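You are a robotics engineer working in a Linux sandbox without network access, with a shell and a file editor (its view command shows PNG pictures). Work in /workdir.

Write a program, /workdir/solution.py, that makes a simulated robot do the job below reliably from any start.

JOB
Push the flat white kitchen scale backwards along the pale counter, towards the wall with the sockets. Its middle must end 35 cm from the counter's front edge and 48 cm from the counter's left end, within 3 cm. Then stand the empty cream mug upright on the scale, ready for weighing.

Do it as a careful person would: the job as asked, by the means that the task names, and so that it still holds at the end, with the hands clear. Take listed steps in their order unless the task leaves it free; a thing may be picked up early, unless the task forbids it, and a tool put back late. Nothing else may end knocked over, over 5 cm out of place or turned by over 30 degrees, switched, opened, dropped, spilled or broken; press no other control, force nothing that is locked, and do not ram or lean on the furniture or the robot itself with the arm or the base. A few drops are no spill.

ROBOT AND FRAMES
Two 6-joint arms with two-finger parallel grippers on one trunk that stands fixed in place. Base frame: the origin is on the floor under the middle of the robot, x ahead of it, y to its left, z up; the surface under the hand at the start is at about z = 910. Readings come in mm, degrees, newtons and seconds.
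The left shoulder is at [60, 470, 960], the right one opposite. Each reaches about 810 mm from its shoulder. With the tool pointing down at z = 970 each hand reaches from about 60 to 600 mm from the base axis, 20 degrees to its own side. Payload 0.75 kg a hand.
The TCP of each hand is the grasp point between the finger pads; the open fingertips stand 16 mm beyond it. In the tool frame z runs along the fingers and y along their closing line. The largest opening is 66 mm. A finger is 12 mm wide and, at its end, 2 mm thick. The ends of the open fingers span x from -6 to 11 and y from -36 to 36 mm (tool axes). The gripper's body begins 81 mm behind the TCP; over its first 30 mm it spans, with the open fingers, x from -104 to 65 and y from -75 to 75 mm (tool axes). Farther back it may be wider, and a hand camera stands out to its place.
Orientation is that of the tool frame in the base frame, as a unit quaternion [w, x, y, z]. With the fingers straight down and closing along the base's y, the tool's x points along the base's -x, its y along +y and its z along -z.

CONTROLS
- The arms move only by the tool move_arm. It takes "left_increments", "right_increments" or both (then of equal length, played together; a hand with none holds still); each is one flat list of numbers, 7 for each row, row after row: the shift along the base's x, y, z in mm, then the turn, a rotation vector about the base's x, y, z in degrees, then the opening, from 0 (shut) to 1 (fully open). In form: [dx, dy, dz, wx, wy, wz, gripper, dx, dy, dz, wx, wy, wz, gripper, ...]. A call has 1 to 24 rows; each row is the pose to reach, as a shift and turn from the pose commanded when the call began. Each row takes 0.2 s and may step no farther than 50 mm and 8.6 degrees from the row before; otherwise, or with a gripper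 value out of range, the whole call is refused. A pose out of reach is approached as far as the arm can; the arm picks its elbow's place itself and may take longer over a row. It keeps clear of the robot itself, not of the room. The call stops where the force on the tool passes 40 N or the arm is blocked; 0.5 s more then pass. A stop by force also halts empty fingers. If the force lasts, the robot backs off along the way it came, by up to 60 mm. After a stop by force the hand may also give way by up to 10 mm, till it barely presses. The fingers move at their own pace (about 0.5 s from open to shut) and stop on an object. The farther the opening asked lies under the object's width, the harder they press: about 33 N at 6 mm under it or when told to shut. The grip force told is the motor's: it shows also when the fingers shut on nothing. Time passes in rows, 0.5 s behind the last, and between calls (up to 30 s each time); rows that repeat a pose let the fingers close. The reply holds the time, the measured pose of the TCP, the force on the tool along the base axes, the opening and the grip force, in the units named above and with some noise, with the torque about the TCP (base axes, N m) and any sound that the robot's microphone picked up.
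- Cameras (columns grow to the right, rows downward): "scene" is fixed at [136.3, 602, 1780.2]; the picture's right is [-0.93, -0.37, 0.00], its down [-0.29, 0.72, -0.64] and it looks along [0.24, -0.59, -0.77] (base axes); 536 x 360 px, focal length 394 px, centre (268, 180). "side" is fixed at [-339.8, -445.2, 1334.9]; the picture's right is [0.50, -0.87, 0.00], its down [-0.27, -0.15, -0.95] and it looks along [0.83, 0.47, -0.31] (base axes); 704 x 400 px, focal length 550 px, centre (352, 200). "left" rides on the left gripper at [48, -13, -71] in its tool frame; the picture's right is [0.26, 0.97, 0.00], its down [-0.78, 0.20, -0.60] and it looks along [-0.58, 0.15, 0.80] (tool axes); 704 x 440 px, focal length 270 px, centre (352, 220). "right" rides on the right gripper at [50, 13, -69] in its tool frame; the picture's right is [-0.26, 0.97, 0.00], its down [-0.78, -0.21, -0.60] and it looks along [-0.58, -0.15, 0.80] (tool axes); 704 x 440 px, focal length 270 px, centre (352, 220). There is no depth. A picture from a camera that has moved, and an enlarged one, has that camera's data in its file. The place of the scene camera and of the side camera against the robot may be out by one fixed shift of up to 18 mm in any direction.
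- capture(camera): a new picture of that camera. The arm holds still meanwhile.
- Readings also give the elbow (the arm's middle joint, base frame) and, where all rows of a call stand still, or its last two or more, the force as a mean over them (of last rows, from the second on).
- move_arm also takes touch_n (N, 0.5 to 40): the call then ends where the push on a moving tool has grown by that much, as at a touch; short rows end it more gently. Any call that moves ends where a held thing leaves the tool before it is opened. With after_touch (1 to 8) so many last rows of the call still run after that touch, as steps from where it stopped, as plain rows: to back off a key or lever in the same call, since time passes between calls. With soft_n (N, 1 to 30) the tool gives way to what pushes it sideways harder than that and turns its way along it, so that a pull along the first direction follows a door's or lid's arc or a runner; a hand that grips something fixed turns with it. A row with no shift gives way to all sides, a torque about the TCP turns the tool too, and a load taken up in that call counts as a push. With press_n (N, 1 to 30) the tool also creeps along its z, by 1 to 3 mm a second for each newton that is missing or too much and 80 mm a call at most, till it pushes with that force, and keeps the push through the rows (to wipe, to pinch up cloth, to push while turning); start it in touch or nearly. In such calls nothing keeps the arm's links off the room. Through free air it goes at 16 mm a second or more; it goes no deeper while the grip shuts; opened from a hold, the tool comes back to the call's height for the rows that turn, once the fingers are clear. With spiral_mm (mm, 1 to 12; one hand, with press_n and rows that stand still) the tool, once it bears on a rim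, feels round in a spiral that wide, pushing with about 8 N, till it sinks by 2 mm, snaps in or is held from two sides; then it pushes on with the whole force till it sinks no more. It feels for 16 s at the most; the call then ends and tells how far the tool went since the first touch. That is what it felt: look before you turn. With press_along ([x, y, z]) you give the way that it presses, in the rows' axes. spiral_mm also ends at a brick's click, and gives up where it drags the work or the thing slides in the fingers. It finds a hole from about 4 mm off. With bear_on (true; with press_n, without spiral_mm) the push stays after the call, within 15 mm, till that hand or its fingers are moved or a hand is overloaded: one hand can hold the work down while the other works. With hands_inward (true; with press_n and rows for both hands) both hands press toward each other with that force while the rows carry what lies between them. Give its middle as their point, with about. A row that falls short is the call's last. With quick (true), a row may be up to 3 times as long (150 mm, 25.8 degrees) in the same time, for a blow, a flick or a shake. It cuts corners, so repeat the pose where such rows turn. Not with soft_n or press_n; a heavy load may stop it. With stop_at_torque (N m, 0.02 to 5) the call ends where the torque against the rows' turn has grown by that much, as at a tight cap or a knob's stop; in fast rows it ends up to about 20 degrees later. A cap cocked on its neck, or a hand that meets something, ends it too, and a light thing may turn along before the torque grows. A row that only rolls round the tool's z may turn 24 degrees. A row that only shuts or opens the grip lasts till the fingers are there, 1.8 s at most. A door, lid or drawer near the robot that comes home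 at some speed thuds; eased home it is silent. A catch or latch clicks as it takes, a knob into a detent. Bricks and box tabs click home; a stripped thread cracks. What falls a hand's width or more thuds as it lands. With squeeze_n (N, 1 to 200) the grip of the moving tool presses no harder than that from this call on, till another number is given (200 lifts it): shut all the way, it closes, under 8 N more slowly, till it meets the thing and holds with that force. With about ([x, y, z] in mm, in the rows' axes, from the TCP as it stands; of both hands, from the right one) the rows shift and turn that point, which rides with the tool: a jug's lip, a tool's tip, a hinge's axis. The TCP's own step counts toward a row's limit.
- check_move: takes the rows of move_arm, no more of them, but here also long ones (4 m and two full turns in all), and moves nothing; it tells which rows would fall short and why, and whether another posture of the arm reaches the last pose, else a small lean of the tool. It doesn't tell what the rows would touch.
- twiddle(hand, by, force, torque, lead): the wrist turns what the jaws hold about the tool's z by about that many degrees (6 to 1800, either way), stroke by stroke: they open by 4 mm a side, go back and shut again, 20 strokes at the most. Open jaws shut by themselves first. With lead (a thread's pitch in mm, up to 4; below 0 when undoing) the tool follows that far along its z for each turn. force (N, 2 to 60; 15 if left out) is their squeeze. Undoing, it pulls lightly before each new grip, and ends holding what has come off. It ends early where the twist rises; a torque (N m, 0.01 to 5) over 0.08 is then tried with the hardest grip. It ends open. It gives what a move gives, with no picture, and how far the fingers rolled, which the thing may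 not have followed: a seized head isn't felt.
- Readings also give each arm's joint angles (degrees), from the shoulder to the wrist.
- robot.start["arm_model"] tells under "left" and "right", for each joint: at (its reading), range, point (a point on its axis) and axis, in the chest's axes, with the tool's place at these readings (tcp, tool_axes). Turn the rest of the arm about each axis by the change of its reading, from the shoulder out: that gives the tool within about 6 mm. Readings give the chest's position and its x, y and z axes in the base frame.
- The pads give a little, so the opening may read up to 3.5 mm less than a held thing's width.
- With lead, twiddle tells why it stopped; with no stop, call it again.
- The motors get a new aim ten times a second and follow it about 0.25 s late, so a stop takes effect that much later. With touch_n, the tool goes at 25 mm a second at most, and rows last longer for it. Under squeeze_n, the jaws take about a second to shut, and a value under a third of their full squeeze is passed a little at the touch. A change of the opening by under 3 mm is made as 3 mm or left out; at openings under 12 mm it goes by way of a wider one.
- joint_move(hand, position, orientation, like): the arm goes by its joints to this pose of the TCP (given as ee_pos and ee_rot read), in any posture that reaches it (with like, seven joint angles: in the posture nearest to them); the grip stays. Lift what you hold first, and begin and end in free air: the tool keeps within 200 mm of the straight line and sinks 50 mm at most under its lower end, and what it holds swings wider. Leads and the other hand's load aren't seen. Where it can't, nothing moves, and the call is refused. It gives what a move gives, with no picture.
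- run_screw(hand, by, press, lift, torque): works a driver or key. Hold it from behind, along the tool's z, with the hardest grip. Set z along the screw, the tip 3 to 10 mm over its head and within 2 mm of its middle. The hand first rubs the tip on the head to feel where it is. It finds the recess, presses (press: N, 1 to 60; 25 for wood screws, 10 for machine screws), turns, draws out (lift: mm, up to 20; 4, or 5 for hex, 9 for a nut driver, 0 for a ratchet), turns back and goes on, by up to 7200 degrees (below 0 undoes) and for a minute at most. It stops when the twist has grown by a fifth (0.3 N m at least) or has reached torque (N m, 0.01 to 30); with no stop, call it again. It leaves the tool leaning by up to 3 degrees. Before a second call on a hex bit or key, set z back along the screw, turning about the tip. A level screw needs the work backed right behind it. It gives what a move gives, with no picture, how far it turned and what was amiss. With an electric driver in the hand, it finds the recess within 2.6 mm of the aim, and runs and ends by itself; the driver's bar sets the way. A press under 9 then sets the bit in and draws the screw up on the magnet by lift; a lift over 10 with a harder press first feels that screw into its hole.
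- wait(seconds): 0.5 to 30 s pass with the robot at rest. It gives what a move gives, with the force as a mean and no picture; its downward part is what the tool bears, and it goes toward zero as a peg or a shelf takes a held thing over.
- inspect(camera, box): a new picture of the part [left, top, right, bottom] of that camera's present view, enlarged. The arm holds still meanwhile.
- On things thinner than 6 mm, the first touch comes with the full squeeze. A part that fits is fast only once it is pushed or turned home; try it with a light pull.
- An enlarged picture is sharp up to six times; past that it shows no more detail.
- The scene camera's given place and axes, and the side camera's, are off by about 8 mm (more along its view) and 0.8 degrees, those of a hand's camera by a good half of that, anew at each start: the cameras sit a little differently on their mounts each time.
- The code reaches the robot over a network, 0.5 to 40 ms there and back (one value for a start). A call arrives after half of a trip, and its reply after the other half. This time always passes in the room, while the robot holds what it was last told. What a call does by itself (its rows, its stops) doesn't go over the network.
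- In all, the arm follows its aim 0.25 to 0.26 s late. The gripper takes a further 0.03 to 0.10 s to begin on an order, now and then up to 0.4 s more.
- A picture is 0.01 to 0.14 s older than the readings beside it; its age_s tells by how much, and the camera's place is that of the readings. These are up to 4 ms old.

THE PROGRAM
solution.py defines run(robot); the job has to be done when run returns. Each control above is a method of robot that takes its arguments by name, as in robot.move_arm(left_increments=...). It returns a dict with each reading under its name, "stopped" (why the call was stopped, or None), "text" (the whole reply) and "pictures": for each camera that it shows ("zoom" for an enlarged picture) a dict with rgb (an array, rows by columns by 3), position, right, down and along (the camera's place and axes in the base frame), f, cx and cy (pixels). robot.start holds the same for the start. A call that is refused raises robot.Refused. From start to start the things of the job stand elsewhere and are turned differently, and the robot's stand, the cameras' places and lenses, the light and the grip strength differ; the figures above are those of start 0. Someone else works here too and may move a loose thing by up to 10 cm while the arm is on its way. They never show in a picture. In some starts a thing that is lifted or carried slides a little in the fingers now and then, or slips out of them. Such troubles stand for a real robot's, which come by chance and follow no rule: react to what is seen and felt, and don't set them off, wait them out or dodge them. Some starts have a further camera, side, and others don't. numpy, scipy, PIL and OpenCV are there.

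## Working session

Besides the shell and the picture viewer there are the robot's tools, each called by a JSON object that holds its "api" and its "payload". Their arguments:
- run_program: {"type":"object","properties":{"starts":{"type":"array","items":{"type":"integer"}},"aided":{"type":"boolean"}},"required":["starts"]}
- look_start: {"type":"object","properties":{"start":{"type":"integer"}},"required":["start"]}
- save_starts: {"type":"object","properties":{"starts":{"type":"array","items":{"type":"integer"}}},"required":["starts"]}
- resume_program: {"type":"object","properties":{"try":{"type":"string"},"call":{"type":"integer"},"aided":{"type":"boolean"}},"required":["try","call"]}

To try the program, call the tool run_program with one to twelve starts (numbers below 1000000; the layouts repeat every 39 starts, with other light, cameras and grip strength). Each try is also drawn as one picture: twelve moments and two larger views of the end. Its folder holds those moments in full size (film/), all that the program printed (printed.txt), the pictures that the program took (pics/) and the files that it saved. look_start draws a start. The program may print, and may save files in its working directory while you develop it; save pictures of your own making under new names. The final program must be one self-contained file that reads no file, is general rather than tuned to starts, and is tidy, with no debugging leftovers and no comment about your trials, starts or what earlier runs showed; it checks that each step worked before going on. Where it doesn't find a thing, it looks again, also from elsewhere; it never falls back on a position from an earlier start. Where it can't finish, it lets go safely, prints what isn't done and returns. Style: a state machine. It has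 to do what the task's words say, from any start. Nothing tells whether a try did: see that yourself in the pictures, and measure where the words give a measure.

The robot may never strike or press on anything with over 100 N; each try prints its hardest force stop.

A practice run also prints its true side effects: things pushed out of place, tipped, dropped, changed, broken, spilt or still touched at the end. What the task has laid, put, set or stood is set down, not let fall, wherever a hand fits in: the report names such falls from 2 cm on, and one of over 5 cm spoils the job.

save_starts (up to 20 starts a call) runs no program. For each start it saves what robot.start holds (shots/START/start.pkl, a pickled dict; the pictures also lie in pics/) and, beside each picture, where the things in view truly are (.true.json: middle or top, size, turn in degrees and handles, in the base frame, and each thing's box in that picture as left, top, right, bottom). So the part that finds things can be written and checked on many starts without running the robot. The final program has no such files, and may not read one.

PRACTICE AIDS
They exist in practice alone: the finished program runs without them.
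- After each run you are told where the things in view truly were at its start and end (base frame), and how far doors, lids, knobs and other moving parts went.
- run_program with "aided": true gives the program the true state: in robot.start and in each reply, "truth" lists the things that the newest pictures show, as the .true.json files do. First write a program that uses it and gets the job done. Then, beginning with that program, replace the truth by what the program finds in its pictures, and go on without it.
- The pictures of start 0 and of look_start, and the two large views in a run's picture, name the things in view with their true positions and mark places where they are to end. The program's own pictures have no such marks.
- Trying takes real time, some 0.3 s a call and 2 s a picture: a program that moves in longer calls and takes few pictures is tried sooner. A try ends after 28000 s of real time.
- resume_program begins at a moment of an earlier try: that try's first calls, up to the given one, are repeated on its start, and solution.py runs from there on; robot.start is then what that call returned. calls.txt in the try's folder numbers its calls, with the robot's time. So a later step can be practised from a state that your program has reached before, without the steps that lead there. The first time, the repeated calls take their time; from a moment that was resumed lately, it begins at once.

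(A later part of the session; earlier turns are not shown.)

```bash
cd /workdir && cat dev/p6*.py
```

```text
# ---------------------------------------------------------------- the arms

def tool_axes(heading, tilt):
    """Fingers closing level, pointing along the heading and leaning by tilt from straight down."""
    return turn(2, heading) @ turn(1, np.pi - np.asarray(tilt, float))


def box_edges(low, high, spacing=14.0):
    corners = grid(*zip(low, high)).reshape(-1, 3)
    return np.unique(np.concatenate([np.linspace(a, b, 2 + int(norm(b - a) / spacing))
                                     for a in corners for b in corners if (a < b).sum() == 1 and (a <= b).all()]), axis=0)


def finger_points(opening):
    tip, root = box_edges([-2, 0, 16], [9, 2, 17]), box_edges([-25, 6, -43], [29, 29, -42], 60)
    points = np.concatenate([np.linspace(tip, root, 5).reshape(-1, 3), box_edges([-20, 7, -76], [20, 29, -60], 60)])
    points = points + [0, opening / 2, 0]
    return np.concatenate([points, points * [1, -1, 1]])


def body_points(camera):
    return np.concatenate([box_edges([-20, -76, -100], [22, 76, -78], 20), box_edges(camera - 12, camera + 12, 30),
                           box_edges([-104, -22, -135], [-30, 22, -92], 40), box_edges([-30, -30, -215], [30, 30, -130], 90)])


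def placed(points, position, axes):
    """Points given in tool axes, for each of the tool's poses."""
    return np.asarray(position)[..., None, :] + points @ np.swapaxes(axes, -1, -2)


def between(first, last, step):
    """Poses on the straight way from one pose to another, at most step mm and step / 6 degrees apart."""
    shift, twist = last[0] - first[0], rotation_vector(last[1] @ first[1].T)
    count = int(np.ceil(max(norm(shift) / step, norm(twist) / rad(step / 6), 1)))
    return [(first[0] + k / count * shift, rotation(k / count * twist) @ first[1]) for k in range(1, count + 1)]


class Arm:
    """One arm's geometry and state. Joints: waist, shoulder, elbow, forearm roll, wrist pitch, wrist roll.

    Its joints are those of the motors. Its poses are the true ones as far as they are known:
    the readings, shifted and twisted by what pictures and touches have shown."""

    def __init__(self, name, start):
        model = start["arm_model"][name]
        points = np.array(model["point"]) + start["chest position"]
        upper = points[3] - points[1]
        self.name, self.side = name, 1 if name == "left" else -1
        self.shoulder = points[1]
        self.upper, self.fore = norm(upper), norm(points[5] - points[3])
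        self.hand = norm(np.array(model["tcp"]) - model["point"][5])
        self.crank = np.arccos(upper[2] / self.upper) * np.sign(upper[0]) - rad(model["at"][1])
        self.limits = rad(np.delete(model["range"], 2, 0))
        self.limits[4, 0] = rad(10)
        self.shift, self.twist = np.zeros(3), np.eye(3)
        self.lag, self.sag = np.zeros((2, 6))
        self.opening, self.calibrated, self.halted = FULL_OPENING, False, False
        self.read(start)
        self.aim, self.heading_for = self.reading, self.joints
        camera = View.of(start["pictures"][name])
        self.camera = replace(camera, position=(camera.position - self.position) @ self.axes, axes=self.axes.T @ camera.axes)
        self.body = body_points(self.camera.position)
        self.view(start["pictures"][name])

    def read(self, reply):
        w, x, y, z = reply[self.name + "_ee_rot"]
        self.reading = np.array(reply[self.name + "_ee_pos"], float), Rotation.from_quat([x, y, z, w]).as_matrix()
        self.width, self.force = reply[self.name + "_width"], reply[self.name + "_force"]
        self.position, self.axes = self.as_true(*self.reading)
        self.joints = self.solve(self.position, self.axes)[0]

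    def as_true(self, position, axes):
        return position + self.shift, self.twist @ axes

    def as_read(self, position, axes):
        return position - self.shift, self.twist.T @ axes

    def view(self, picture):
        """A picture of this hand's camera, placed by the arm's pose. The first good one sets the camera's mount."""
        camera = replace(self.camera, tone=View.of(picture).tone)
        shift = None if self.calibrated or self.width < FULL_OPENING - 2 else mount_shift(camera)
        if shift is not None:
            self.camera, self.calibrated = replace(camera, position=camera.position + shift), True
        return replace(camera, position=self.position + self.axes @ self.camera.position, axes=self.axes @ camera.axes,
                       pivot=self.position, free=self.free_picture(self.width, 3 if self.calibrated else 20))

    def trust(self, view):
        """Takes the hand's true pose from a view of the present pose that was corrected by what it shows."""
        axes = view.axes @ self.camera.axes.T
        self.correct(view.position - axes @ self.camera.position, axes)

    def correct(self, position, axes):
        self.position, self.axes = position, axes
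        self.shift, self.twist = position - self.reading[0], axes @ self.reading[1].T

    def distrust(self):
        """Goes back to the bare readings, as what was learnt holds only for postures like the one it was learnt in."""
        self.correct(*self.reading)

    def holds(self):
        return self.opening == 0 and 1.5 < self.width < 3 * MUG_WALL

    def hull(self, opening=FULL_OPENING):
        return np.concatenate([finger_points(opening), self.body])

    def wrist(self, position, axes):
        position, axes = self.as_read(position, axes)
        return position - self.hand * axes[..., 2]

    def arm_joints(self, wrist):
        """The first three joints for a place of the wrist, and the reach left over there."""
        d = wrist - self.shoulder
        full = self.upper + self.fore
        length = np.clip(norm(d), 60.0, full - 0.1)
        inner = np.arccos((self.upper ** 2 + length ** 2 - self.fore ** 2) / (2 * self.upper * length))
        bend = np.arccos((length ** 2 - self.upper ** 2 - self.fore ** 2) / (2 * self.upper * self.fore))
        lean = np.arctan2(norm(d[..., :2]), d[..., 2]) - inner
        return np.stack([bearing(d), lean - self.crank, bend + self.crank], -1), full - norm(d)

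    def solve(self, position, axes):
        """Joints for tool poses, and the room they leave: mm of reach or degrees to a joint's end."""
        first, spare = self.arm_joints(self.wrist(position, axes))
        m = np.swapaxes(turn(2, first[..., 0]) @ turn(1, first[..., 1] + first[..., 2]), -1, -2) @ self.twist.T @ axes
        last = np.stack([np.arctan2(m[..., 1, 2], m[..., 0, 2]), np.arccos(np.clip(m[..., 2, 2], -1, 1)),
                         np.arctan2(m[..., 2, 1], -m[..., 2, 0])], -1)
        joints = np.concatenate([first, last], -1)
        ends = np.degrees(np.minimum(joints - self.limits[:, 0], self.limits[:, 1] - joints).min(-1))
        return joints, np.minimum(spare, 3 * ends)

    def pose(self, joints):
        q = np.moveaxis(joints, -1, 0)
        waist = turn(2, q[0])
        fore = waist @ turn(1, q[1] + q[2])
        axes = fore @ turn(2, q[3]) @ turn(1, q[4]) @ turn(2, q[5])
        elbow = self.shoulder + self.upper * (waist @ turn(1, q[1] + self.crank))[..., 2]
        return self.as_true(elbow + self.fore * fore[..., 2] + self.hand * axes[..., 2], axes)

    def line(self, position, axes, step=25.0):
        """Joints along a straight way to a pose."""
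        return np.array([self.solve(*pose)[0] for pose in between(self.pose(self.heading_for), (position, axes), step)])

    def swing(self, position, axes):
        """Joints along a way to a pose on which the hand stays in the free air over the counter's front."""
        share = np.linspace(0, 1, 200)[:, None]
        wrist = (1 - share) * self.wrist(self.position, self.axes) + share * self.wrist(position, axes)
        joints = self.joints + share * (self.solve(position, axes)[0] - self.joints)
        joints[:, :3] = self.arm_joints(wrist)[0]
        hull = placed(self.hull(), *self.pose(joints))
        for axis, sense, excess in ((2, 1, FREE_AIR_Z - hull[..., 2].min(1)), (0, -1, hull[..., 0].max(1) - FREE_AIR_X)):
            allowed = (1 - share[:, 0]) * max(excess[0], 0) + share[:, 0] * max(excess[-1], 0)
            wrist[:, axis] += sense * np.maximum(excess - allowed, 0)
        joints[:, :3] = self.arm_joints(wrist)[0]
        places, turns = self.pose(joints)
        effort = np.maximum(norm(np.diff(places, axis=0)) / 36, norm(rotation_vector(turns[1:] @ turns[:-1].swapaxes(1, 2))) / rad(6))
        effort = np.concatenate([[0], np.cumsum(effort + 1e-9)])
        count = int(np.ceil(effort[-1])) + 1
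        marks = np.minimum(np.arange(1, count + 1) - 0.5, count - 1) / (count - 1) * effort[-1]
        return np.stack([np.interp(marks, effort, column) for column in joints.T], -1)

    def play(self, joints):
        """By how much friction holds each joint back; in the shoulder it grows with the arm's stretch."""
        stretch = self.upper * np.sin(joints[1] + self.crank) + self.fore * np.sin(joints[1] + joints[2])
        return rad([0.2, np.interp(stretch, [150, 560], [0.55, 1.2]), 0.55, 0.15, 0.2, 0.15])

    def aims(self, path):
        """The poses to command for a path, each joint led by its sag and by the play that friction leaves."""
        aims = [self.aim]
        for joints in path:
            self.lag = np.clip(self.lag + 8 * (joints - self.heading_for), -self.play(joints), self.play(joints))
            aims += between(aims[-1], self.as_read(*self.pose(joints + self.lag + self.sag)), 48.0)
            self.heading_for = joints
        return aims[1:]

    def rows(self, aims):
        """The flat rows of one move_arm call."""
        (origin, origin_axes), self.aim = self.aim, aims[-1]
        return [float(number) for position, axes in aims for number in
                (*(position - origin), *np.degrees(rotation_vector(axes @ origin_axes.T)), self.opening / FULL_OPENING)]

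    def learn_sag(self):
        """Takes what the arm stands off its command now as the lead that it needs from here on.

        After a stop it is the command that is in doubt, not the sag."""
        if self.halted:
            self.aim = self.as_read(*self.pose(self.joints + self.lag + self.sag))
        self.sag = self.solve(*self.as_true(*self.aim))[0] - self.joints - self.lag
        self.heading_for, self.halted = self.joints, False

    def halt(self):
        """After a stop the robot holds the arm about where it stands."""
        self.aim, self.heading_for, self.halted = self.reading, self.joints, True

    def free_picture(self, opening, slack):
        """One where the camera's picture isn't covered by the fingers."""
        free = np.ones(self.camera.free.shape, np.uint8)
        for side in (1, -1):
            finger = FINGER + [0, (opening - FULL_OPENING) / 2, 0]
            points = np.concatenate([finger, finger[[0, 0, 3, 3]] + [[4, 0, -4], [0, 0, -25], [-2, 0, -6], [5, 0, -50]]])
            cv2.fillConvexPoly(free, self.camera.outline(points * [1, side, 1]), 0)
        return cv2.erode(free, np.ones((2 * slack + 1,) * 2, np.uint8)).astype(np.float32)

    def margins(self, positions, axes, points):
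        """By how many degrees these points would lie clear of the fingers and the picture's border, for each pose."""
        camera = self.camera
        free = np.pad(self.free_picture(self.width, 0)[1:-1, 1:-1], 1).astype(np.uint8)
        pixels = camera.project((points - positions[:, None]) @ axes)
        stretch = (1 + (norm(pixels - camera.centre) / camera.focal) ** 2) ** 0.8
        return np.degrees(pick(cv2.distanceTransform(free, cv2.DIST_L2, 3), pixels) / camera.focal / stretch)

    def easy(self, positions, axes):
        """Those of the poses that the arm takes with ease."""
        joints, spare = self.solve(positions, axes)
        keep = (spare > 15) & (np.abs(joints[:, 3]) < rad(100)) & (np.abs(joints[:, 5]) < rad(160))
        return positions[keep], axes[keep]

    def lookouts(self, target, low, high, count=200000):
        """Poses with the camera in a box, looking more or less at the target."""
        random = np.random.default_rng(0)
        eyes = random.uniform(low, high, (count, 3))
        along = unit(unit(target - eyes) + random.normal(0, 0.25, (count, 3)))
        right = unit(np.cross(along, at_height(direction(random.uniform(-np.pi, np.pi, count)), 0.0)))
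        axes = np.stack([right, np.cross(along, right), along], -1) @ self.camera.axes.T
        return self.easy(eyes - axes @ self.camera.position, axes)

    def poses_over(self, position, axes, low, high, count=20000):
        """Poses over a given one by low to high mm, turned only a little against it."""
        random = np.random.default_rng(0)
        return self.easy(position + random.uniform([-120, -120, low], [120, 120, high], (count, 3)),
                         rotation(random.normal(0, rad(9), (count, 3))) @ axes)
```

```bash
cd /workdir && cat dev/p7*.py
```

```text
# ---------------------------------------------------------------- planning

LANE_HALF_WIDTH = 175.0


@dataclass
class Room:
    """What the hands have to keep clear of. The back of the counter, where the appliances stand,
    counts as taken but for a lane to the scale's goal."""
    goal: np.ndarray = None
    mugs: tuple = ()
    glare: np.ndarray = None

    def clearance(self, points):
        """For each set of points, the least distance of them from the mugs and the back of the counter."""
        lane = -np.inf if self.goal is None else LANE_HALF_WIDTH - np.abs(points[..., 1] - self.goal[1])
        return np.minimum(np.maximum(FREE_AIR_X + 30 - points[..., 0], lane).min(-1), self.mug_clearance(points))

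    def mug_clearance(self, points):
        least = np.full(points.shape[:-2], 1e3)
        for mug in self.mugs:
            least = np.minimum(least, mug.distance(points).min(-1))
        return least

    def hides(self, eyes, points):
        """For each eye and each point, whether a mug stands between them or the lamp's glare lies on the point."""
        hidden = np.zeros((len(eyes), len(points)), bool)
        if self.glare is not None:
            hidden |= norm(unit(points - eyes[:, None]) - unit(self.glare - eyes)[:, None]) < rad(10)
        for mug in self.mugs:
            rays = eyes[:, None] - points
            level = rays[..., :2] * np.clip((mug.rim - points[:, 2]) / rays[..., 2], 0, 1)[..., None]
            nearest = np.clip(((mug.xy - points[:, :2]) * level).sum(-1) / (norm(level) ** 2 + 1e-6), 0, 1)
            hidden |= (norm(points[:, :2] + nearest[..., None] * level - mug.xy) < MUG_RADIUS + 6) & (points[:, 2] < mug.rim - 35)
        return hidden


def in_free_air(hull):
    return (hull[..., 2].min(-1) >= FREE_AIR_Z - 1) & (hull[..., 0].max(-1) <= FREE_AIR_X + 1)


def way_out(arm, room, position, axes):
    """Where the best straight way from a pose into the free air ends; the hand isn't turned on it."""
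    hull = placed(arm.hull(), position, axes)
    if in_free_air(hull):
        return position
    angles = grid(bearing(arm.shoulder - position) + rad(span(75, 15)), rad(np.arange(20, 91, 10))).reshape(-1, 2)
    ways = at_height(direction(angles[:, 0]) * np.cos(angles[:, 1:]), np.sin(angles[:, 1]))
    lengths = np.maximum((FREE_AIR_Z - hull[:, 2].min()) / ways[:, 2], (hull[:, 0].max() - FREE_AIR_X) / np.maximum(-ways[:, 0], 0.01))
    shifts = (lengths[:, None] * np.linspace(0, 1, 13)[1:])[..., None] * ways[:, None]
    spare = arm.solve(position + shifts, axes)[1].min(1)
    clear = np.minimum(room.clearance(hull + shifts[:, :, None]), 30)
    return position + shifts[np.argmax(clear.min(1) + clear.mean(1) + 3 * np.minimum(spare, 8) - lengths / 30), -1]


def choose_lookout(arm, room, poses, needed, wanted, tried, cost):
    """The best of these poses for a picture that shows the needed points, and many of the wanted ones; or None.

    cost(eyes, axes) tells what else speaks against a pose; places near the eyes tried before are shunned."""
    positions, axes = poses
    if not len(positions):
        return None
    eyes = positions + axes @ arm.camera.position
    margins = np.minimum(arm.margins(positions, axes, needed), 7) * ~room.hides(eyes, needed)
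    seen = (arm.margins(positions, axes, wanted) > 3) & ~room.hides(eyes, wanted)
    costs = (cost(eyes, axes) + (7 - margins.min(1)) / 3 + (7 - margins.mean(1)) - 2 * seen.mean(1)
             + 0.15 * np.abs(arm.solve(positions, axes)[0] - arm.joints).sum(1))
    for eye in tried:
        costs += 3 * (norm(eyes - eye) < 0.25 * (eye[2] - COUNTER_Z))
    for k in np.argsort(costs)[:3000]:
        hull = placed(arm.hull(), positions[k], axes[k])
        if room.clearance(hull) > 20 and hull[:, 2].min() > SCALE_Z + 40:
            return positions[k], axes[k]
    return None


def scale_marks(scale):
    corners = grid([-98.0, -74.0], [-66.0, 32.0]).reshape(-1, 2)
    return at_height(scale.outward(np.concatenate([corners, [DISPLAY, LOGO + [0, 21], LOGO - [0, 21]]])), SCALE_Z)


def survey_pose(arm, room, scale, corner, tried):
    """A pose high up, about midway between the scale and the counter's corner, that shows them both."""
    needed = np.concatenate([scale_marks(scale), at_height(corner + [[0, 0], [80, 0], [0, -120]], COUNTER_Z)])
    wanted = at_height(corner + [[0, -200], [0, -280], [0, -360], [0, -440], [130, 0], [180, 0], [0, 70], [80, 70]], COUNTER_Z)
    middle = (scale.xy[1] + corner[1]) / 2
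    poses = arm.lookouts(np.concatenate([needed, wanted]).mean(0), [COUNTER_FRONT + 25, middle - 200, 1200],
                         [COUNTER_FRONT + 140, middle + 200, 1460])
    return choose_lookout(arm, room, poses, needed, wanted, tried,
                          lambda eyes, _: np.abs(eyes[:, 1] - middle) / 200 + np.maximum(1330 - eyes[:, 2], 0) / 100)


def overhead_pose(arm, room, needed, wanted, tried):
    """A pose for a steep look down at some points."""
    middle = needed.mean(0)
    poses = arm.lookouts(middle, middle + [-300, -200, 180], middle + [120, 350, 380])
    return choose_lookout(arm, room, poses, needed, wanted, tried, lambda eyes, _: norm(eyes[:, :2] - middle[:2]) / 120)


def close_pose(arm, room, position, axes, needed, heights, tried):
    """A pose much like the given one, some way over it, from which the needed points are in sight."""
    def cost(eyes, others):
        shift = eyes - others @ arm.camera.position - position
        return norm(shift[:, :2]) / 90 + shift[:, 2] / 120 + norm(rotation_vector(others @ axes.T)) / rad(16)

    return choose_lookout(arm, room, arm.poses_over(position, axes, *heights), needed, needed, tried, cost)


# ---------------------------------------------------------------- planning the pushes

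PUSH_Z = COUNTER_Z + 7.5
TIP_FRONT, TIP_BACK = FINGER[2] * [1, 0, 1], FINGER[1] * [1, 0, 1]

# The fingers' way down to the scale, and away from it: mm ahead of the first touch, mm over the pushing height.
RUN_UP = np.array([[-40.0, 42.0], [-26.0, 14.0], [-14.0, 2.0]])
RUN_OUT = np.array([[-10.0, 22.0], [-30.0, 48.0]])

# Pushed by a corner, the scale may veer; a long push of that kind leaves this much for one that corrects it.
LAST_PUSH = 60.0


def scale_holds():
    """Ways to set the open fingers against the scale so that it can't turn: against a side, or astride a corner.

    Each is the middle between the tips with their heading, and the way the scale then goes."""
    holds = [(Place(-SCALE_HALF * direction(way), way), way) for way in rad([0, 90, -90])]
    for side, heading in product((1, -1), rad(np.arange(30, 61, 6))):
        gap = FULL_OPENING * direction(heading)[::-1]
        holds.append((Place((gap / 2 - SCALE_HALF) * [1, side], side * heading), side * bearing(SCALE_HALF - gap)))
    return holds


@dataclass
class Push:
    arm: Arm
    hold: Place
    tilt: float
    shift: np.ndarray
    start: np.ndarray = None

    def astride(self):
        return rad(10) < abs(self.hold.yaw) < rad(80)

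    def pose(self, scale, along, height=0.0):
        """The tool's pose when it has gone so far from its first touch. It comes at a side squarely, at a corner aslant."""
        axes, along = tool_axes(scale.yaw + self.hold.yaw, self.tilt), np.asarray(along, float)[..., None]
        approach = direction(scale.yaw + rad(45) * round(self.hold.yaw / rad(45)))
        tips = scale.outward(self.hold.xy) + along * np.where(along < 0, approach, unit(self.shift))
        return at_height(tips - (axes @ TIP_FRONT)[:2], PUSH_Z + height - (axes @ (TIP_FRONT + TIP_BACK))[2] / 2), axes

    def touch_pose(self, scale):
        """The fingertips on the counter before the scale or, where that is too near the edge, on its bare top."""
        position, axes = self.pose(scale, -28.0)
        tips = placed(FINGER[1] * [[1, 1, 1], [1, -1, 1]], position, axes)
        if tips[:, 0].max() > COUNTER_FRONT + 22:
            return position + (COUNTER_Z - tips[0, 2]) * UP, axes
        return at_height(scale.outward([-54.0, 0.0]), SCALE_Z) - axes @ TIP_BACK, axes


def plan_leg(arms, room, scale, hold, shift):
    """The cost of one straight push, and the push as it is best made; the cost is infinite if it can't be."""
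    best = np.inf, None
    along = np.linspace(0, norm(shift), 2 + int(norm(shift) / 20))
    swept = room.mug_clearance(at_height(scale.outward(scale_outline(96)) + along[:, None, None] * unit(shift), SCALE_Z))
    if swept.min() < min(10, swept[0] - 1) or swept.min() <= 0:
        return best
    stations = np.concatenate([RUN_UP, grid(np.append(along[:-1:2], along[-1]), [0.0])[:, 0]])
    for arm, tilt in product(arms, rad(np.arange(0, 43, 6))):
        push = Push(arm, hold, tilt, shift)
        positions, axes = push.pose(scale, *stations.T)
        positions = np.concatenate([positions, [push.touch_pose(scale)[0]]])
        joints, spare = arm.solve(positions, axes)
        cost = (tilt / rad(22) - 0.55) ** 2 + max(50 - spare.min(), 0) / 30 + max(25 - swept.min(), 0) / 25
        if spare.min() > 12 and np.abs(joints[:, 5]).max() < rad(140) and cost < best[0]:
            clear = room.clearance(placed(arm.hull(), positions, axes)).min()
            cost += max(30 - clear, 0) / 10
            if clear > 10 and cost < best[0]:
                best = cost, push
    return best


def plan_push(arms, room, scale):
    """The first of one or two pushes that bring the scale to its goal, or at least nearer; or None."""
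    wanted, holds = room.goal - scale.xy, scale_holds()
    plans = []
    for hold, way in holds:
        way = scale.yaw + way + np.clip(wrap(bearing(wanted) - scale.yaw - way), -rad(2), rad(2))
        plans.append([(hold, max(wanted @ direction(way), 0) * direction(way))])
    for (first, way), (second, then) in permutations(holds, 2):
        ways = direction(scale.yaw + np.array([way, then]))
        if abs(np.sin(way - then)) > 0.25:
            lengths = np.linalg.solve(ways.T, wanted)
            if lengths.min() > 10:
                plans.append(list(zip((first, second), lengths[:, None] * ways)))

    def left_over(plan):
        return norm(wanted - sum(shift for _, shift in plan))

    def effort(plan):
        sideways = sum(abs(hold.yaw) > rad(80) for hold, _ in plan)
        return len(plan) + 1.5 * sideways + (left_over(plan) / 6) ** 2

    best = np.inf, None
    for plan in sorted((p for p in plans if left_over(p) < min(0.75 * norm(wanted), 22)), key=effort):
        cost, place, pushes = effort(plan), scale, []
        for hold, shift in plan:
            if cost < best[0]:
                more, push = plan_leg(arms, room, place, hold, shift)
                cost, place, pushes = cost + more, Place(place.xy + shift, place.yaw), pushes + [push]
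        if cost < best[0]:
            best = cost, pushes[0]
    push = best[1]
    if push and push.astride() and norm(push.shift) > 2 * LAST_PUSH and norm(wanted - push.shift) < LAST_PUSH:
        push.shift = push.shift - LAST_PUSH * unit(push.shift)
    return push


# ---------------------------------------------------------------- planning the mug's way

CARRY_GAP = 17.0


@dataclass
class Pinch:
    """A grip on a mug's wall, one finger inside: on the hand's left (side 1) or right, the hand leaning along the wall."""
    arm: Arm
    side: int
    tilt: float

    def pose(self, xy, rim, heading):
        axes = tool_axes(heading, self.tilt)
        wall = (MUG_RADIUS - MUG_WALL / 2) * direction(heading + self.side * np.pi / 2)
        depth = np.interp(self.tilt, rad([20, 45]), [15.0, 9.0])
        return at_height(xy + wall + 7 * np.tan(self.tilt) * direction(heading), rim - depth) - axes @ [3, 0, 2], axes

    def clear_of(self, position, axes):
        """The pose with the fingers just drawn out of the mug, from that of the grip."""
        back = 10 * np.tan(self.tilt) * direction(bearing(axes[..., 1]) - np.pi / 2)
        return position + at_height(-back, 42.0), axes


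@dataclass
class Carry:
    pinch: Pinch
    heading: float
    turn: float
    via: np.ndarray
    target: Mug
    cost: float

    def way(self, mug, scale):
        """Middles, rim heights and headings from over the mug's place to over its target, low over what lies below."""
        stops = np.array([mug.xy, self.via, self.target.xy])
        marks = np.concatenate([[0], np.cumsum(norm(np.diff(stops, axis=0)) + 1e-6)])
        along = np.linspace(0, marks[-1], 2 + int(max(marks[-1] / 18, abs(self.turn) / rad(5))))
        xy = np.stack([np.interp(along, marks, column) for column in stops.T], -1)
        below = np.interp(from_scale(scale, xy) - MUG_RADIUS, [20, 65], [SCALE_Z, COUNTER_Z])
        return xy, below + CARRY_GAP + MUG_HEIGHT, self.heading + self.turn * along / marks[-1]


def from_scale(scale, xy):
    return norm(np.maximum(np.abs(scale.inward(xy)) - SCALE_HALF, 0))


def carried_points(xy, rims, yaws):
    """Points low on the outline of a mug with its handle, for each of its places."""
    handle = np.array([[HANDLE_REACH], [60.0]]) * direction(yaws)[:, None]
    outline = np.concatenate([np.broadcast_to(MUG_RADIUS * RING[::3], (len(xy), 16, 2)), handle], 1)
    return at_height(xy[:, None] + outline, rims[:, None] - 60)


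def pinch_costs(pinch, room, mug, headings, least_spare):
    """What speaks against each heading for a pinch on a mug that stands in a place.

    An arm near its full stretch is hard to steer, and its friction then reads as a large force."""
    arm, costs = pinch.arm, np.full(len(headings), np.inf)
    positions, axes = pinch.pose(mug.xy, mug.rim, headings)
    joints, spare = arm.solve(positions, axes)
    for higher in ((positions + CARRY_GAP * UP, axes), pinch.clear_of(positions, axes)):
        spare = np.minimum(spare, arm.solve(*higher)[1])
    able = (spare > least_spare) & (np.abs(joints[:, 5]) < rad(140)) & (np.abs(joints[:, 3]) < rad(100))
    if mug.yaw is not None:
        able &= np.abs(wrap(headings + pinch.side * np.pi / 2 - mug.yaw)) > rad(45)
    hull = placed(arm.hull(), positions[able], axes[able])
    clear = room.clearance(hull)
    if mug.yaw is not None:
        clear = np.minimum(clear, mug.handle_distance(hull).min(-1) + 4)
    costs[able] = np.where(clear > 10, np.maximum(28 - clear, 0) / 12 + (np.maximum(36 - spare[able], 0) / 13) ** 2, np.inf)
    return costs


def plan_carry(arms, room, scale, mug, targets):
    """The best way to take the mug to one of the targets (pairs of a cost and a place); or None.

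    The room must not hold this mug itself."""
    headings, options = rad(np.arange(-180, 180, 6.0)), []
    for arm, side, tilt in product(arms, (1, -1), rad(np.arange(6, 49, 3))):
        pinch = Pinch(arm, side, tilt)
        picks = pinch_costs(pinch, room, mug, headings, 20) + (tilt / rad(26)) ** 3
        if np.isfinite(picks).any():
            for cost, target in targets:
                turns = wrap(headings - headings[:, None])
                costs = cost + picks[:, None] + pinch_costs(pinch, room, target, headings, 6) + np.abs(turns) / rad(150)
                for i in np.argsort(costs.min(1))[:6]:
                    j = np.argmin(costs[i])
                    options.append(Carry(pinch, headings[i], turns[i, j], mug.xy, target, costs[i, j]))
    for carry in sorted((c for c in options if c.cost < np.inf), key=lambda c: c.cost)[:150]:
        end, arm = carry.target.xy, carry.pinch.arm
        for via in ((mug.xy + end) / 2, np.array([min(mug.xy[0], 450), end[1] + 50]), np.array([330.0, (mug.xy[1] + end[1]) / 2])):
            carry.via = via
            xy, rims, heading = carry.way(mug, scale)
            positions, axes = carry.pinch.pose(xy, rims, heading)
            joints, spare = arm.solve(positions, axes)
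            load = room.clearance(carried_points(xy, rims, mug.yaw + heading - carry.heading))
            if (spare.min() > 4 and np.abs(np.diff(joints, axis=0)).max() < rad(20) and load.min() > min(15, load[0] - 1)
                    and room.clearance(placed(arm.hull(MUG_WALL), positions, axes)).min() > 10):
                return carry
    return None


def scale_targets(scale, arms):
    """Places for the mug on the scale: its middle, or a little toward the nearer shoulder."""
    toward = unit(min((arm.shoulder[:2] - scale.xy for arm in arms), key=norm))
    return [((offset / 15) ** 2, Mug(scale.xy + offset * toward, None, SCALE_Z + MUG_HEIGHT)) for offset in (0, 12, 24)]


def free_spots(room, scale, mug):
    """Places on the counter's front where the mug can stand for a while, the nearest first."""
    spots = grid(COUNTER_FRONT + np.array([75, 130, 185]), room.goal[1] + np.arange(-100, 401, 50)).reshape(-1, 2)
    able = np.minimum(from_scale(scale, spots), room.mug_clearance(at_height(spots[:, None], COUNTER_Z))) > HANDLE_REACH + 15
    return [Mug(xy, None) for xy in sorted(spots[able & (norm(spots - mug.xy) > 50)], key=lambda xy: norm(xy - mug.xy))]


def on_scale(mug, scale):
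    return bool(mug.rim > COUNTER_Z + MUG_HEIGHT and (np.abs(scale.inward(mug.xy)) < SCALE_HALF - MUG_RADIUS).all())


def plan_loading(arms, room, scale, mug):
    """The carry that brings the mug onto the scale or, where that is hard, to a spot from which it is easier."""
    targets = scale_targets(scale, arms)
    best = plan_carry(arms, room, scale, mug, targets)
    least = best.cost if best else np.inf
    if not best or best.pinch.tilt > rad(43):
        for spot in free_spots(room, scale, mug)[:14]:
            first = plan_carry(arms, room, scale, mug, [(0.0, spot)])
            then = first and plan_carry(arms, room, scale, Mug(spot.xy, mug.yaw + first.turn), targets)
            if then and first.cost + then.cost + 1.5 < least:
                best, least = first, first.cost + then.cost + 1.5
    return best


def plan_clearing(arms, room, scale, mug):
    """The carry that takes the mug out of the way of the pushes; or None."""
    for spot in free_spots(room, scale, mug):
        carry = plan_carry(arms, room, scale, mug, [(0.0, spot)])
        if carry and plan_push(arms, replace(room, mugs=(*room.mugs, Mug(spot.xy, mug.yaw + carry.turn))), scale):
            return carry
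    return None
```

```bash
cd /workdir && cat dev/p8*.py; cat dev/harness.py dev/trace.py
```

```text
# ---------------------------------------------------------------- moving and looking

class Setback(Exception):
    """A step went otherwise than planned; the job looks afresh and goes on from what it sees."""


class Hands:
    """Moves the arms and takes pictures."""

    def __init__(self, robot):
        self.robot = robot
        self.arms = self.left, self.right = Arm("left", robot.start), Arm("right", robot.start)

    def read(self, reply):
        for arm in self.arms:
            arm.read(reply)
        return reply

    def capture(self, camera):
        return self.robot.capture(camera=camera)["pictures"][camera]

    def look(self, arm):
        return arm.view(self.capture(arm.name))

    def play(self, arm, path):
        """Moves along a path of joints; False if the robot stopped on the way."""
        aims = arm.aims([*path, path[-1]])
        for first in range(0, len(aims), 24):
            rows = arm.rows(aims[first:first + 24])
            if self.read(self.robot.move_arm(**{arm.name + "_increments": rows}))["stopped"]:
                arm.halt()
                return False
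        return True

    def move(self, arm, way):
        """Moves through the air on the path that way() gives. As friction alone can stop it, it tries again."""
        held, patience = arm.holds(), 6
        while patience > 0:
            before, arrived = arm.position, self.play(arm, way())
            if held and not arm.holds():
                raise Setback("the mug slipped out")
            if arrived:
                return arm.learn_sag()
            patience -= 1 if norm(arm.position - before) > 5 else 2
        raise Setback(f"the {arm.name} hand was stopped on its way")

    def glide(self, arm, position, axes, step=25.0):
        self.move(arm, lambda: arm.line(position, axes, step))

    def settle(self, arm, position, axes, step=15.0):
        for _ in range(3):
            self.glide(arm, position, axes, step)
            if norm(arm.position - position) < 3:
                break
        if norm(arm.position - position) > 10:
            raise Setback(f"the {arm.name} hand doesn't get to its place")

    def feel_down(self, arm, position, axes):
        """Lowers the hand till something holds it back, as it should near this pose, and eases off there.

        The soft joints keep the touch light; the nearer the shoulder, the stiffer they are and the shorter the steps."""
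        self.glide(arm, position + 12 * UP, axes, 8.0)
        step = np.interp(norm(position[:2] - arm.shoulder[:2]), [300, 550], [4.5, 8.0])
        for depth in np.arange(step - 12, 32, step):
            before, aim = arm.position[2], position - depth * UP
            arrived = self.play(arm, arm.line(aim, axes, 4.0))
            behind = arm.position[2] - aim[2]
            stalled = depth > 0 and before - arm.position[2] < 0.3 * step and behind > 0.9 * step
            if behind > 3 and arm.force[2] > 19 or stalled and (arrived or step < 6):
                arm.heading_for = arm.joints
                self.play(arm, [arm.joints])
                return
        raise Setback(f"the {arm.name} hand felt nothing under it")

    def travel(self, arm, room, position, axes):
        """Goes to a pose: straight where that is short and clear, else by way of the free air."""
        positions, turns = map(np.array, zip(*between((arm.position, arm.axes), (position, axes), 25.0)))
        hull = placed(arm.hull(), positions, turns)
        if (len(positions) > 7 or room.clearance(hull).min() < 15 or hull[..., 2].min() < SCALE_Z + 25
                or arm.solve(positions, turns)[1].min() < 5):
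            if not in_free_air(placed(arm.hull(), arm.position, arm.axes)):
                self.glide(arm, way_out(arm, room, arm.position, arm.axes), arm.axes)
            entry = way_out(arm, room, position, axes)
            arm.sag *= min(1, rad(1.5) / (np.abs(arm.sag).max() + 1e-9))
            self.move(arm, lambda: arm.swing(entry, axes))
            if norm(entry - position) < 1:
                return
        self.glide(arm, position, axes)

    def park(self, arm, room):
        position = np.array([270.0, 480.0 * arm.side, FREE_AIR_Z + 85])
        if norm(arm.position - position) > 40:
            self.travel(arm, room, position, tool_axes(0.0, rad(10)))

    def look_from(self, arm, room, pose, tried):
        """Takes a picture from a pose, with the other arm out of the way, and notes its eye as tried."""
        if pose is None:
            raise Setback("there is no place to look from")
        self.park(self.right if arm is self.left else self.left, room)
        self.travel(arm, room, *pose)
        view = self.look(arm)
        tried.append(view.position)
        return view

    def grip(self, arm, opening):
        arm.opening = opening
        self.read(self.robot.move_arm(**{arm.name + "_increments": arm.rows([arm.aim] * 4)}))


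# ---------------------------------------------------------------- the job

class Job:
    """The state machine. Each state is a method that gives the next state, or None at the end."""
    MOST_STEPS, MOST_SETBACKS, MOST_PUSHES = 110, 10, 9

    def __init__(self, robot):
        self.hands = Hands(robot)
        self.scale = self.goal = self.mug = self.plan = self.pinch = None
        self.mug_seen = False
        self.other_mugs, self.corners, self.glares, self.failed_eyes = [], [], [], []
        self.pushes = self.setbacks = 0
        self.undone = ["the scale isn't at its place", "the mug isn't on the scale"]

    def run(self):
        state = self.search
        for _ in range(self.MOST_STEPS):
            try:
                state = state()
            except (Setback, self.hands.robot.Refused) as trouble:
                print(f"{state.__name__}: {trouble}")
                self.setbacks += 1
                state = self.recover if self.setbacks <= self.MOST_SETBACKS else None
            if state is None:
                break
        for step in (self.let_go, self.park):
            try:
                step()
            except (Setback, self.hands.robot.Refused) as trouble:
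                print(f"{step.__name__}: {trouble}")
        print("Not done: " + "; ".join(self.undone) if self.undone else "Done.")

    # ------------------------------------------------------------ what is known

    def room(self, *mugs):
        glare = np.median(self.glares, 0) if self.glares else None
        return Room(self.goal, (*self.other_mugs, *filter(None, mugs)), glare)

    def sight_scale(self, view, around):
        """Fits the scale in a picture from high up, and notes where the lamp's glare falls."""
        glare = find_glare(view)
        if glare is not None:
            self.glares.append(glare)
        fit = find_scale(view, around, (260, 280))
        if fit is None:
            self.hands.left.distrust()
        return fit

    def corner_guess(self, attempt):
        """Where the counter's corner was seen, or else one of the places beyond the things on it where it may be."""
        if self.corners and attempt % 4 != 3:
            return self.corners[-1]
        nearest = max([self.scale.xy[1] + 480, *(mug.xy[1] + 130 for mug in self.room(self.mug).mugs)])
        return np.array([COUNTER_FRONT, nearest + (0, 100, 200, 50, -100)[attempt % 5]])

    def note_mugs(self, view):
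        middle = np.array([COUNTER_FRONT + 230, view.position[1]])
        for kind, mug in find_mugs(view, self.scale, middle, (230, 480))[::-1]:
            known = [self.mug] if kind == "cream" else self.other_mugs
            for old in filter(None, known):
                if mug.yaw is None and norm(old.xy - mug.xy) < 25:
                    mug.yaw = old.yaw
            if kind == "cream":
                self.mug, self.mug_seen = mug, True
            else:
                self.other_mugs = [old for old in known if norm(old.xy - mug.xy) > 120] + [mug]

    # ------------------------------------------------------------ states that look

    def search(self):
        """Finds the scale: where it was last, where the fixed cameras suggest, or anywhere along the counter."""
        hands, arm, tried = self.hands, self.hands.left, []
        middle = np.array([COUNTER_FRONT + 190, 0.0])
        guesses = [guess for camera in ("scene", "side") if camera in hands.robot.start["pictures"]
                   for guess in scale_candidates(View.of(hands.capture(camera)), middle, (230, 450)) if guess[0] > 0.8]
        places = [self.scale, *(place for _, place in sorted(guesses, key=lambda guess: -guess[0])[:1])]
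        for spot in [place.xy for place in places if place] + [middle + [0, y] for y in (-150, 50, -270, 200, -50)]:
            needed, wanted = (at_height(spot + radius * RING[::6], SCALE_Z) for radius in (115, 210))
            room = self.room(self.mug)
            fit = self.sight_scale(hands.look_from(arm, room, overhead_pose(arm, room, needed, wanted, tried), tried), spot)
            if fit:
                view, self.scale, _ = fit
                arm.trust(view)
                self.note_mugs(view)
                return self.survey
        raise Setback("the scale isn't to be seen")

    def survey(self):
        """Measures the scale's place from the counter's corner; two pictures must agree on that corner."""
        arm, misses, self.mug_seen = self.hands.left, 0, False
        for attempt in range(8):
            room = self.room(self.mug)
            pose = survey_pose(arm, room, self.scale, self.corner_guess(attempt), self.failed_eyes)
            read = self.hands.look_from(arm, room, pose, self.failed_eyes)
            fit = self.sight_scale(read, self.scale.xy)
            if fit is None:
                misses += 1
                if misses == 3:
                    return self.search
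                continue
            view, self.scale, marks = fit
            self.note_mugs(view)
            measured = measure_counter(read, view, self.scale, marks, self.room(self.mug).mugs)
            if measured:
                view, self.scale, corner, doubt = measured
                agreed = any(norm(corner - earlier) < 25 for earlier in self.corners)
                self.corners.append(corner)
                if agreed and doubt < 5 + attempt and ("logo" in marks or attempt > 2):
                    arm.trust(view)
                    self.note_mugs(view)
                    self.goal, self.failed_eyes = corner + GOAL_FROM_CORNER, []
                    return self.find_mug
        raise Setback("the counter's corner isn't to be made out")

    def find_mug(self):
        """Looks down at the cream mug till its place, its handle and its neighbours are known."""
        arm, tried = self.hands.left, []
        spots = [self.mug.xy] if self.mug else []
        spots += [np.array([COUNTER_FRONT + 130, self.goal[1] + y]) for y in (250, 80, 380, -100)] + [self.scale.xy]
        for looks in range(9):
            if self.mug_seen and (on_scale(self.mug, self.scale) or self.mug.yaw is not None and (self.other_mugs or looks > 1)):
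                return self.choose
            if self.mug_seen and looks > 3:
                self.mug.yaw = bearing(self.mug.xy - tried[-1][:2])
                return self.choose
            if not (self.mug_seen or spots):
                break
            spot = self.mug.xy if self.mug_seen else spots.pop(0)
            needed, wanted = (at_height(spot + radius * RING[::6], COUNTER_Z + MUG_HEIGHT) for radius in (75, 170))
            room = self.room(self.mug)
            self.note_mugs(self.hands.look_from(arm, room, overhead_pose(arm, room, needed, wanted, tried), tried))
        raise Setback("the cream mug isn't to be seen standing")

    def choose(self):
        """Judges what is still to do, and plans the next push or carry."""
        arms, miss = self.hands.arms, norm(self.goal - self.scale.xy)
        loaded = on_scale(self.mug, self.scale)
        self.undone = ([f"the scale is {miss:.0f} mm from its place"] * int(miss > GOAL_TOLERANCE)
                       + ["the mug isn't on the scale"] * (not loaded))
        if miss > (GOAL_TOLERANCE if loaded else 11 + 1.5 * self.pushes) and self.pushes < self.MOST_PUSHES:
            self.plan = None if loaded else plan_push(arms, self.room(self.mug), self.scale)
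            if self.plan:
                return self.push
            if miss > GOAL_TOLERANCE - 8:
                self.plan = plan_clearing(arms, self.room(), self.scale, self.mug)
                if self.plan:
                    return self.pick_up
        if loaded:
            return None
        self.plan = plan_loading(arms, self.room(), self.scale, self.mug)
        return self.plan and self.pick_up

    # ------------------------------------------------------------ states that push the scale

    def push(self):
        """Checks the scale from close by, which also shows how the hand stands, and brings the hand before it."""
        hands, push, arm, tried = self.hands, self.plan, self.plan.arm, []
        room, planned = self.room(self.mug), self.scale
        arm.distrust()
        for attempt in range(4):
            pose = close_pose(arm, room, *push.pose(planned, RUN_UP[1, 0]), scale_marks(planned), (70, 260), tried)
            fit = find_scale(hands.look_from(arm, room, pose, tried), planned.xy, (230, 230))
            if fit and ("logo" in fit[2] or attempt):
                break
        else:
            raise Setback("the scale doesn't show from close by")
        view, self.scale, _ = fit
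        twist = wrap(planned.yaw - self.scale.yaw)
        seen = Place(Place(view.pivot[:2], twist).outward(self.scale.xy - view.pivot[:2]), planned.yaw)
        if norm(seen.xy - planned.xy) > 2 * FRAME_SLACK or abs(twist) > rad(9):
            raise Setback("the scale isn't where it was")
        arm.trust(view.corrected(0.0, twist * UP))
        self.scale, push.start = seen, planned.xy
        hands.travel(arm, room, *push.pose(seen, *RUN_UP[0]))
        self.check_scale(arm)
        return self.feel_height

    def check_scale(self, arm):
        """Makes sure that the scale lies where the hand is making for, and refines its place."""
        drift = scale_drift(self.hands.look(arm), self.scale, 15)
        if drift is None:
            raise Setback("the scale isn't before the fingers")
        self.scale = Place(self.scale.xy + drift, self.scale.yaw)

    def feel_height(self):
        """The scale is too flat for the height that pictures give, so the fingertips find it by a light touch."""
        hands, push, arm = self.hands, self.plan, self.plan.arm
        position, axes = push.touch_pose(self.scale)
        hands.glide(arm, position + 24 * UP, axes)
        self.check_scale(arm)
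        hands.feel_down(arm, position, axes)
        arm.correct(at_height(arm.position[:2], position[2]), arm.axes)
        hands.glide(arm, position + 32 * UP, axes)
        return self.shove

    def shove(self):
        """Slides the scale in short strokes, for as long as a look after each shows that it goes along."""
        hands, push, arm = self.hands, self.plan, self.plan.arm
        for station in RUN_UP[:-1]:
            hands.glide(arm, *push.pose(self.scale, *station), 12.0)
            self.check_scale(arm)
        start, way, stops = self.scale, unit(push.shift), 0
        hands.glide(arm, *push.pose(start, *RUN_UP[-1]), 8.0)
        self.pushes += 1
        length = max(norm(push.shift) - max((start.xy - push.start) @ way - FRAME_SLACK, 0), 0)
        for along in np.linspace(0, length, 2 + int(length / 30)):
            position, axes = push.pose(start, along, 1.5 * stops)
            arrived = hands.play(arm, arm.line(position, axes, 8.0))
            behind = position - arm.position
            self.scale = Place(start.xy + max(along - behind[:2] @ way, 0) * way, start.yaw)
            stops += not arrived
            if stops > 2 or scale_drift(hands.look(arm), self.scale, 14) is None:
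                break
            if arrived and norm(behind) < 15:
                arm.learn_sag()
        for station in RUN_OUT:
            hands.glide(arm, *push.pose(self.scale, *station), 12.0)
        return self.survey

    # ------------------------------------------------------------ states that move the mug

    def sight_mug(self, view):
        """Refines the mug's place and the hand's pose from a close picture; False if the mug doesn't show."""
        for score, xy in rim_candidates(view, self.mug.xy, (130, 130), self.mug.rim)[:4]:
            seen = replace(self.mug, xy=xy)
            kind, near = mug_kind(view, seen), norm(xy - self.mug.xy) < 2 * FRAME_SLACK
            fit = score > 0.4 and (kind == "cream" or near and kind is None) and fit_mug(view, seen)
            if fit:
                view, self.mug = fit
                if not near:
                    self.mug.yaw = None
                    raise Setback("the mug isn't where it was")
                self.plan.pinch.arm.trust(view)
                return True
        return False

    def pick_up(self):
        """Checks the mug from close by and pinches its wall."""
        hands, carry, pinch, arm, tried = self.hands, self.plan, self.plan.pinch, self.plan.pinch.arm, []
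        room, rim = self.room(self.mug), at_height(self.mug.xy + MUG_RADIUS * RING[::6], self.mug.rim)
        arm.distrust()
        for _ in range(3):
            pose = close_pose(arm, room, *pinch.pose(self.mug.xy, self.mug.rim, carry.heading), rim, (70, 200), tried)
            if self.sight_mug(hands.look_from(arm, room, pose, tried)):
                break
        else:
            raise Setback("the mug doesn't show from close by")
        hands.glide(arm, *pinch.clear_of(*pinch.pose(self.mug.xy, self.mug.rim, carry.heading)), 15.0)
        self.sight_mug(hands.look(arm))
        self.pinch = pinch
        hands.settle(arm, *pinch.pose(self.mug.xy, self.mug.rim, carry.heading), 10.0)
        hands.grip(arm, 0.0)
        if not arm.holds():
            raise Setback("the fingers missed the mug's wall")
        return self.carry

    def carry(self):
        """Lifts the mug a little and takes it over its target."""
        hands, carry, pinch, arm = self.hands, self.plan, self.pinch, self.pinch.arm
        xy, rims, headings = carry.way(self.mug, self.scale)
        hands.settle(arm, *pinch.pose(xy[0], rims[0], headings[0]), 8.0)
        path = arm.solve(*pinch.pose(xy, rims, headings))[0]
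        for part in np.array_split(np.arange(1, len(path)), 1 + len(path) // 4):
            hands.look(arm)
            hands.move(arm, lambda: path[part][np.argmin(norm(path[part] - arm.joints)):])
            self.mug = Mug(xy[part[-1]], self.mug.yaw, self.mug.rim)
        hands.look(arm)
        return self.set_down

    def set_down(self):
        """Lowers the mug till it stands, and lets it go."""
        carry = self.plan
        self.hands.feel_down(self.pinch.arm, *self.pinch.pose(carry.target.xy, carry.target.rim, carry.heading + carry.turn))
        self.mug = replace(carry.target, yaw=self.mug.yaw + carry.turn)
        self.release()
        return self.survey

    def release(self):
        pinch, arm, self.pinch = self.pinch, self.pinch.arm, None
        self.hands.grip(arm, FULL_OPENING)
        self.hands.glide(arm, *pinch.clear_of(arm.position, arm.axes), 10.0)

    # ------------------------------------------------------------ states after a setback and at the end

    def recover(self):
        self.let_go()
        return self.survey if self.scale else self.search

    def let_go(self):
        """Sets down what the hand may hold, just where it is."""
        if self.pinch:
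            arm = self.pinch.arm
            with suppress(Setback):
                if arm.holds():
                    self.hands.feel_down(arm, arm.position - 12 * UP, arm.axes)
            self.release()

    def park(self):
        for arm in self.hands.arms:
            self.hands.park(arm, self.room(self.mug))


def run(robot):
    Job(robot).run()


# ======== development only
import pickle, traceback, time
np.set_printoptions(precision=1,suppress=True,linewidth=200)
def note_truth(truth,r):
    T=r.get('truth') or []
    m=sorted([t for t in T if t['name']=='mug'],key=lambda t:t['centre'][1])
    for t in T: truth[t['name']]=t
    if len(m)==2 and 'blue' not in truth: truth['blue']=m[1]
    if 'blue' in truth and m:
        d=[norm(np.array(t['centre'])-truth['blue']['centre']) for t in m]
        for t,e in zip(m,d):
            truth['blue' if (e==min(d) and (len(m)==2 or e<15)) else 'cream']=t
    elif m: truth['cream']=m[0]
def true_mug(t): return Mug(np.array(t['centre'][:2])-19*direction(rad(t['yaw'])),rad(t['yaw']),t['centre'][2]+47.5)
def true_scale(T): return Place(np.array(T['kitchen scale']['centre'][:2]),rad(T['kitchen scale']['yaw']+90))
def true_corner(T): return np.array([280,T['tea counter worktop']['top'][1]+750])
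class Spy:
    def __init__(s,robot): s._r=robot; s.start=robot.start; s.Refused=robot.Refused; s.log=[('start',{},robot.start)]; s.truth={}; note_truth(s.truth,robot.start)
    def __getattr__(s,n):
        f=getattr(s._r,n)
        def g(**k):
            r=f(**k); s.log.append((n,k,r)); note_truth(s.truth,r); return r
        return g
    def mark(s,tag,**k): s.log.append(('mark',dict(tag=tag,**k),{}))
    def save(s): pickle.dump(s.log,open('log.pkl','wb'))

_run=run
def run(robot):
    spy=Spy(robot); job=Job(spy); T=spy.truth; out=open('trace.txt','w')
    def log(*a): print(*a,file=out,flush=True)
    def ncall(): return sum(n not in('mark','start') for n,_,_ in spy.log)
    def clock(): return [r['clock'] for _,_,r in spy.log if 'clock' in r][-1]
    def truth():
        s=''
        if 'kitchen scale' in T:
            S=true_scale(T); s+=f' |TS{S.xy}{np.degrees(S.yaw):.0f}'
            if job.scale is not None: s+=f' d{job.scale.xy-S.xy}{np.degrees(wrap(job.scale.yaw-S.yaw)):.1f}'
        if 'cream' in T:
            M=true_mug(T['cream']); s+=f' TM{M.xy} z{T["cream"]["foot_top_z"][0]} t{T["cream"]["tilt"]}'
            if job.mug is not None: s+=f' d{job.mug.xy-M.xy}{None if job.mug.yaw is None else round(np.degrees(wrap(job.mug.yaw-M.yaw)))}'
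        return s
    now=['']
    def wrap_state(n):
        f=getattr(job,n)
        def g(*a):
            now[0]=n; extra=''
            p=job.plan
            if n=='push': extra=f' {p.arm.name} hold{np.degrees(p.hold.yaw):.0f} tilt{np.degrees(p.tilt):.0f} shift{p.shift}'
            if n=='pick_up': extra=f' {p.pinch.arm.name} s{p.pinch.side} t{np.degrees(p.pinch.tilt):.0f} h{np.degrees(p.heading):.0f} turn{np.degrees(p.turn):.0f} to{p.target.xy}{p.target.rim}'
            if n=='choose': extra=f' miss{job.goal-job.scale.xy} others{[m.xy for m in job.other_mugs]}'
            log(f'#{ncall()} {clock():.0f}s {n.upper()}{extra}{truth()}')
            try: return f(*a)
            except Exception as e: log('  !!',repr(e)); raise
        g.__name__=n; setattr(job,n,g)
    for n in STATES:
        if hasattr(job,n): wrap_state(n)
    h=job.hands; cap=h.capture; play=h.play
    def capture(camera):
        spy.mark(now[0],errors={a.name:(a.shift.copy(),a.twist.copy()) for a in h.arms}); p=cap(camera); log(f'  #{ncall()} pic {camera}{truth()}'); return p
    h.capture=capture
    def play_(arm,path):
        ok=play(arm,path); P=arm.pose(path[-1])[0]; r=spy.log[-1][2]
        if not ok or now[0] in VERBOSE or norm(arm.position-P)>15: log(f'  #{ncall()} mv {arm.name[0]} at{arm.position} err{arm.position-P} F{np.array(r[arm.name+"_force"])} w{arm.width}',f'BIG sag{np.degrees(arm.sag)}' if norm(arm.position-P)>15 else '','' if ok else 'STOP '+r['stopped'][:70])
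        return ok
    h.play=play_
    for a in h.arms:
        def tr(view,a=a,f=a.trust):
            P=a.position.copy(); A=a.axes.copy(); f(view); log(f'    trust {a.name[0]} dP{a.position-P} dA{np.degrees(rotation_vector(a.axes@A.T))} tw{np.degrees(rotation_vector(a.twist))} tcp{a.position-a.reading[0]} cal{a.calibrated}')
        a.trust=tr
    try: job.run()
    except Exception: log(traceback.format_exc()); print('CRASH',traceback.format_exc()[-400:])
    finally:
        log(f'#{ncall()} {clock():.0f}s END{truth()}'); spy.save()
STATES='search survey find_mug choose push feel_height shove pick_up carry set_down recover right_mug'.split()
VERBOSE=('push','feel_height','shove','pick_up','carry','set_down')
```

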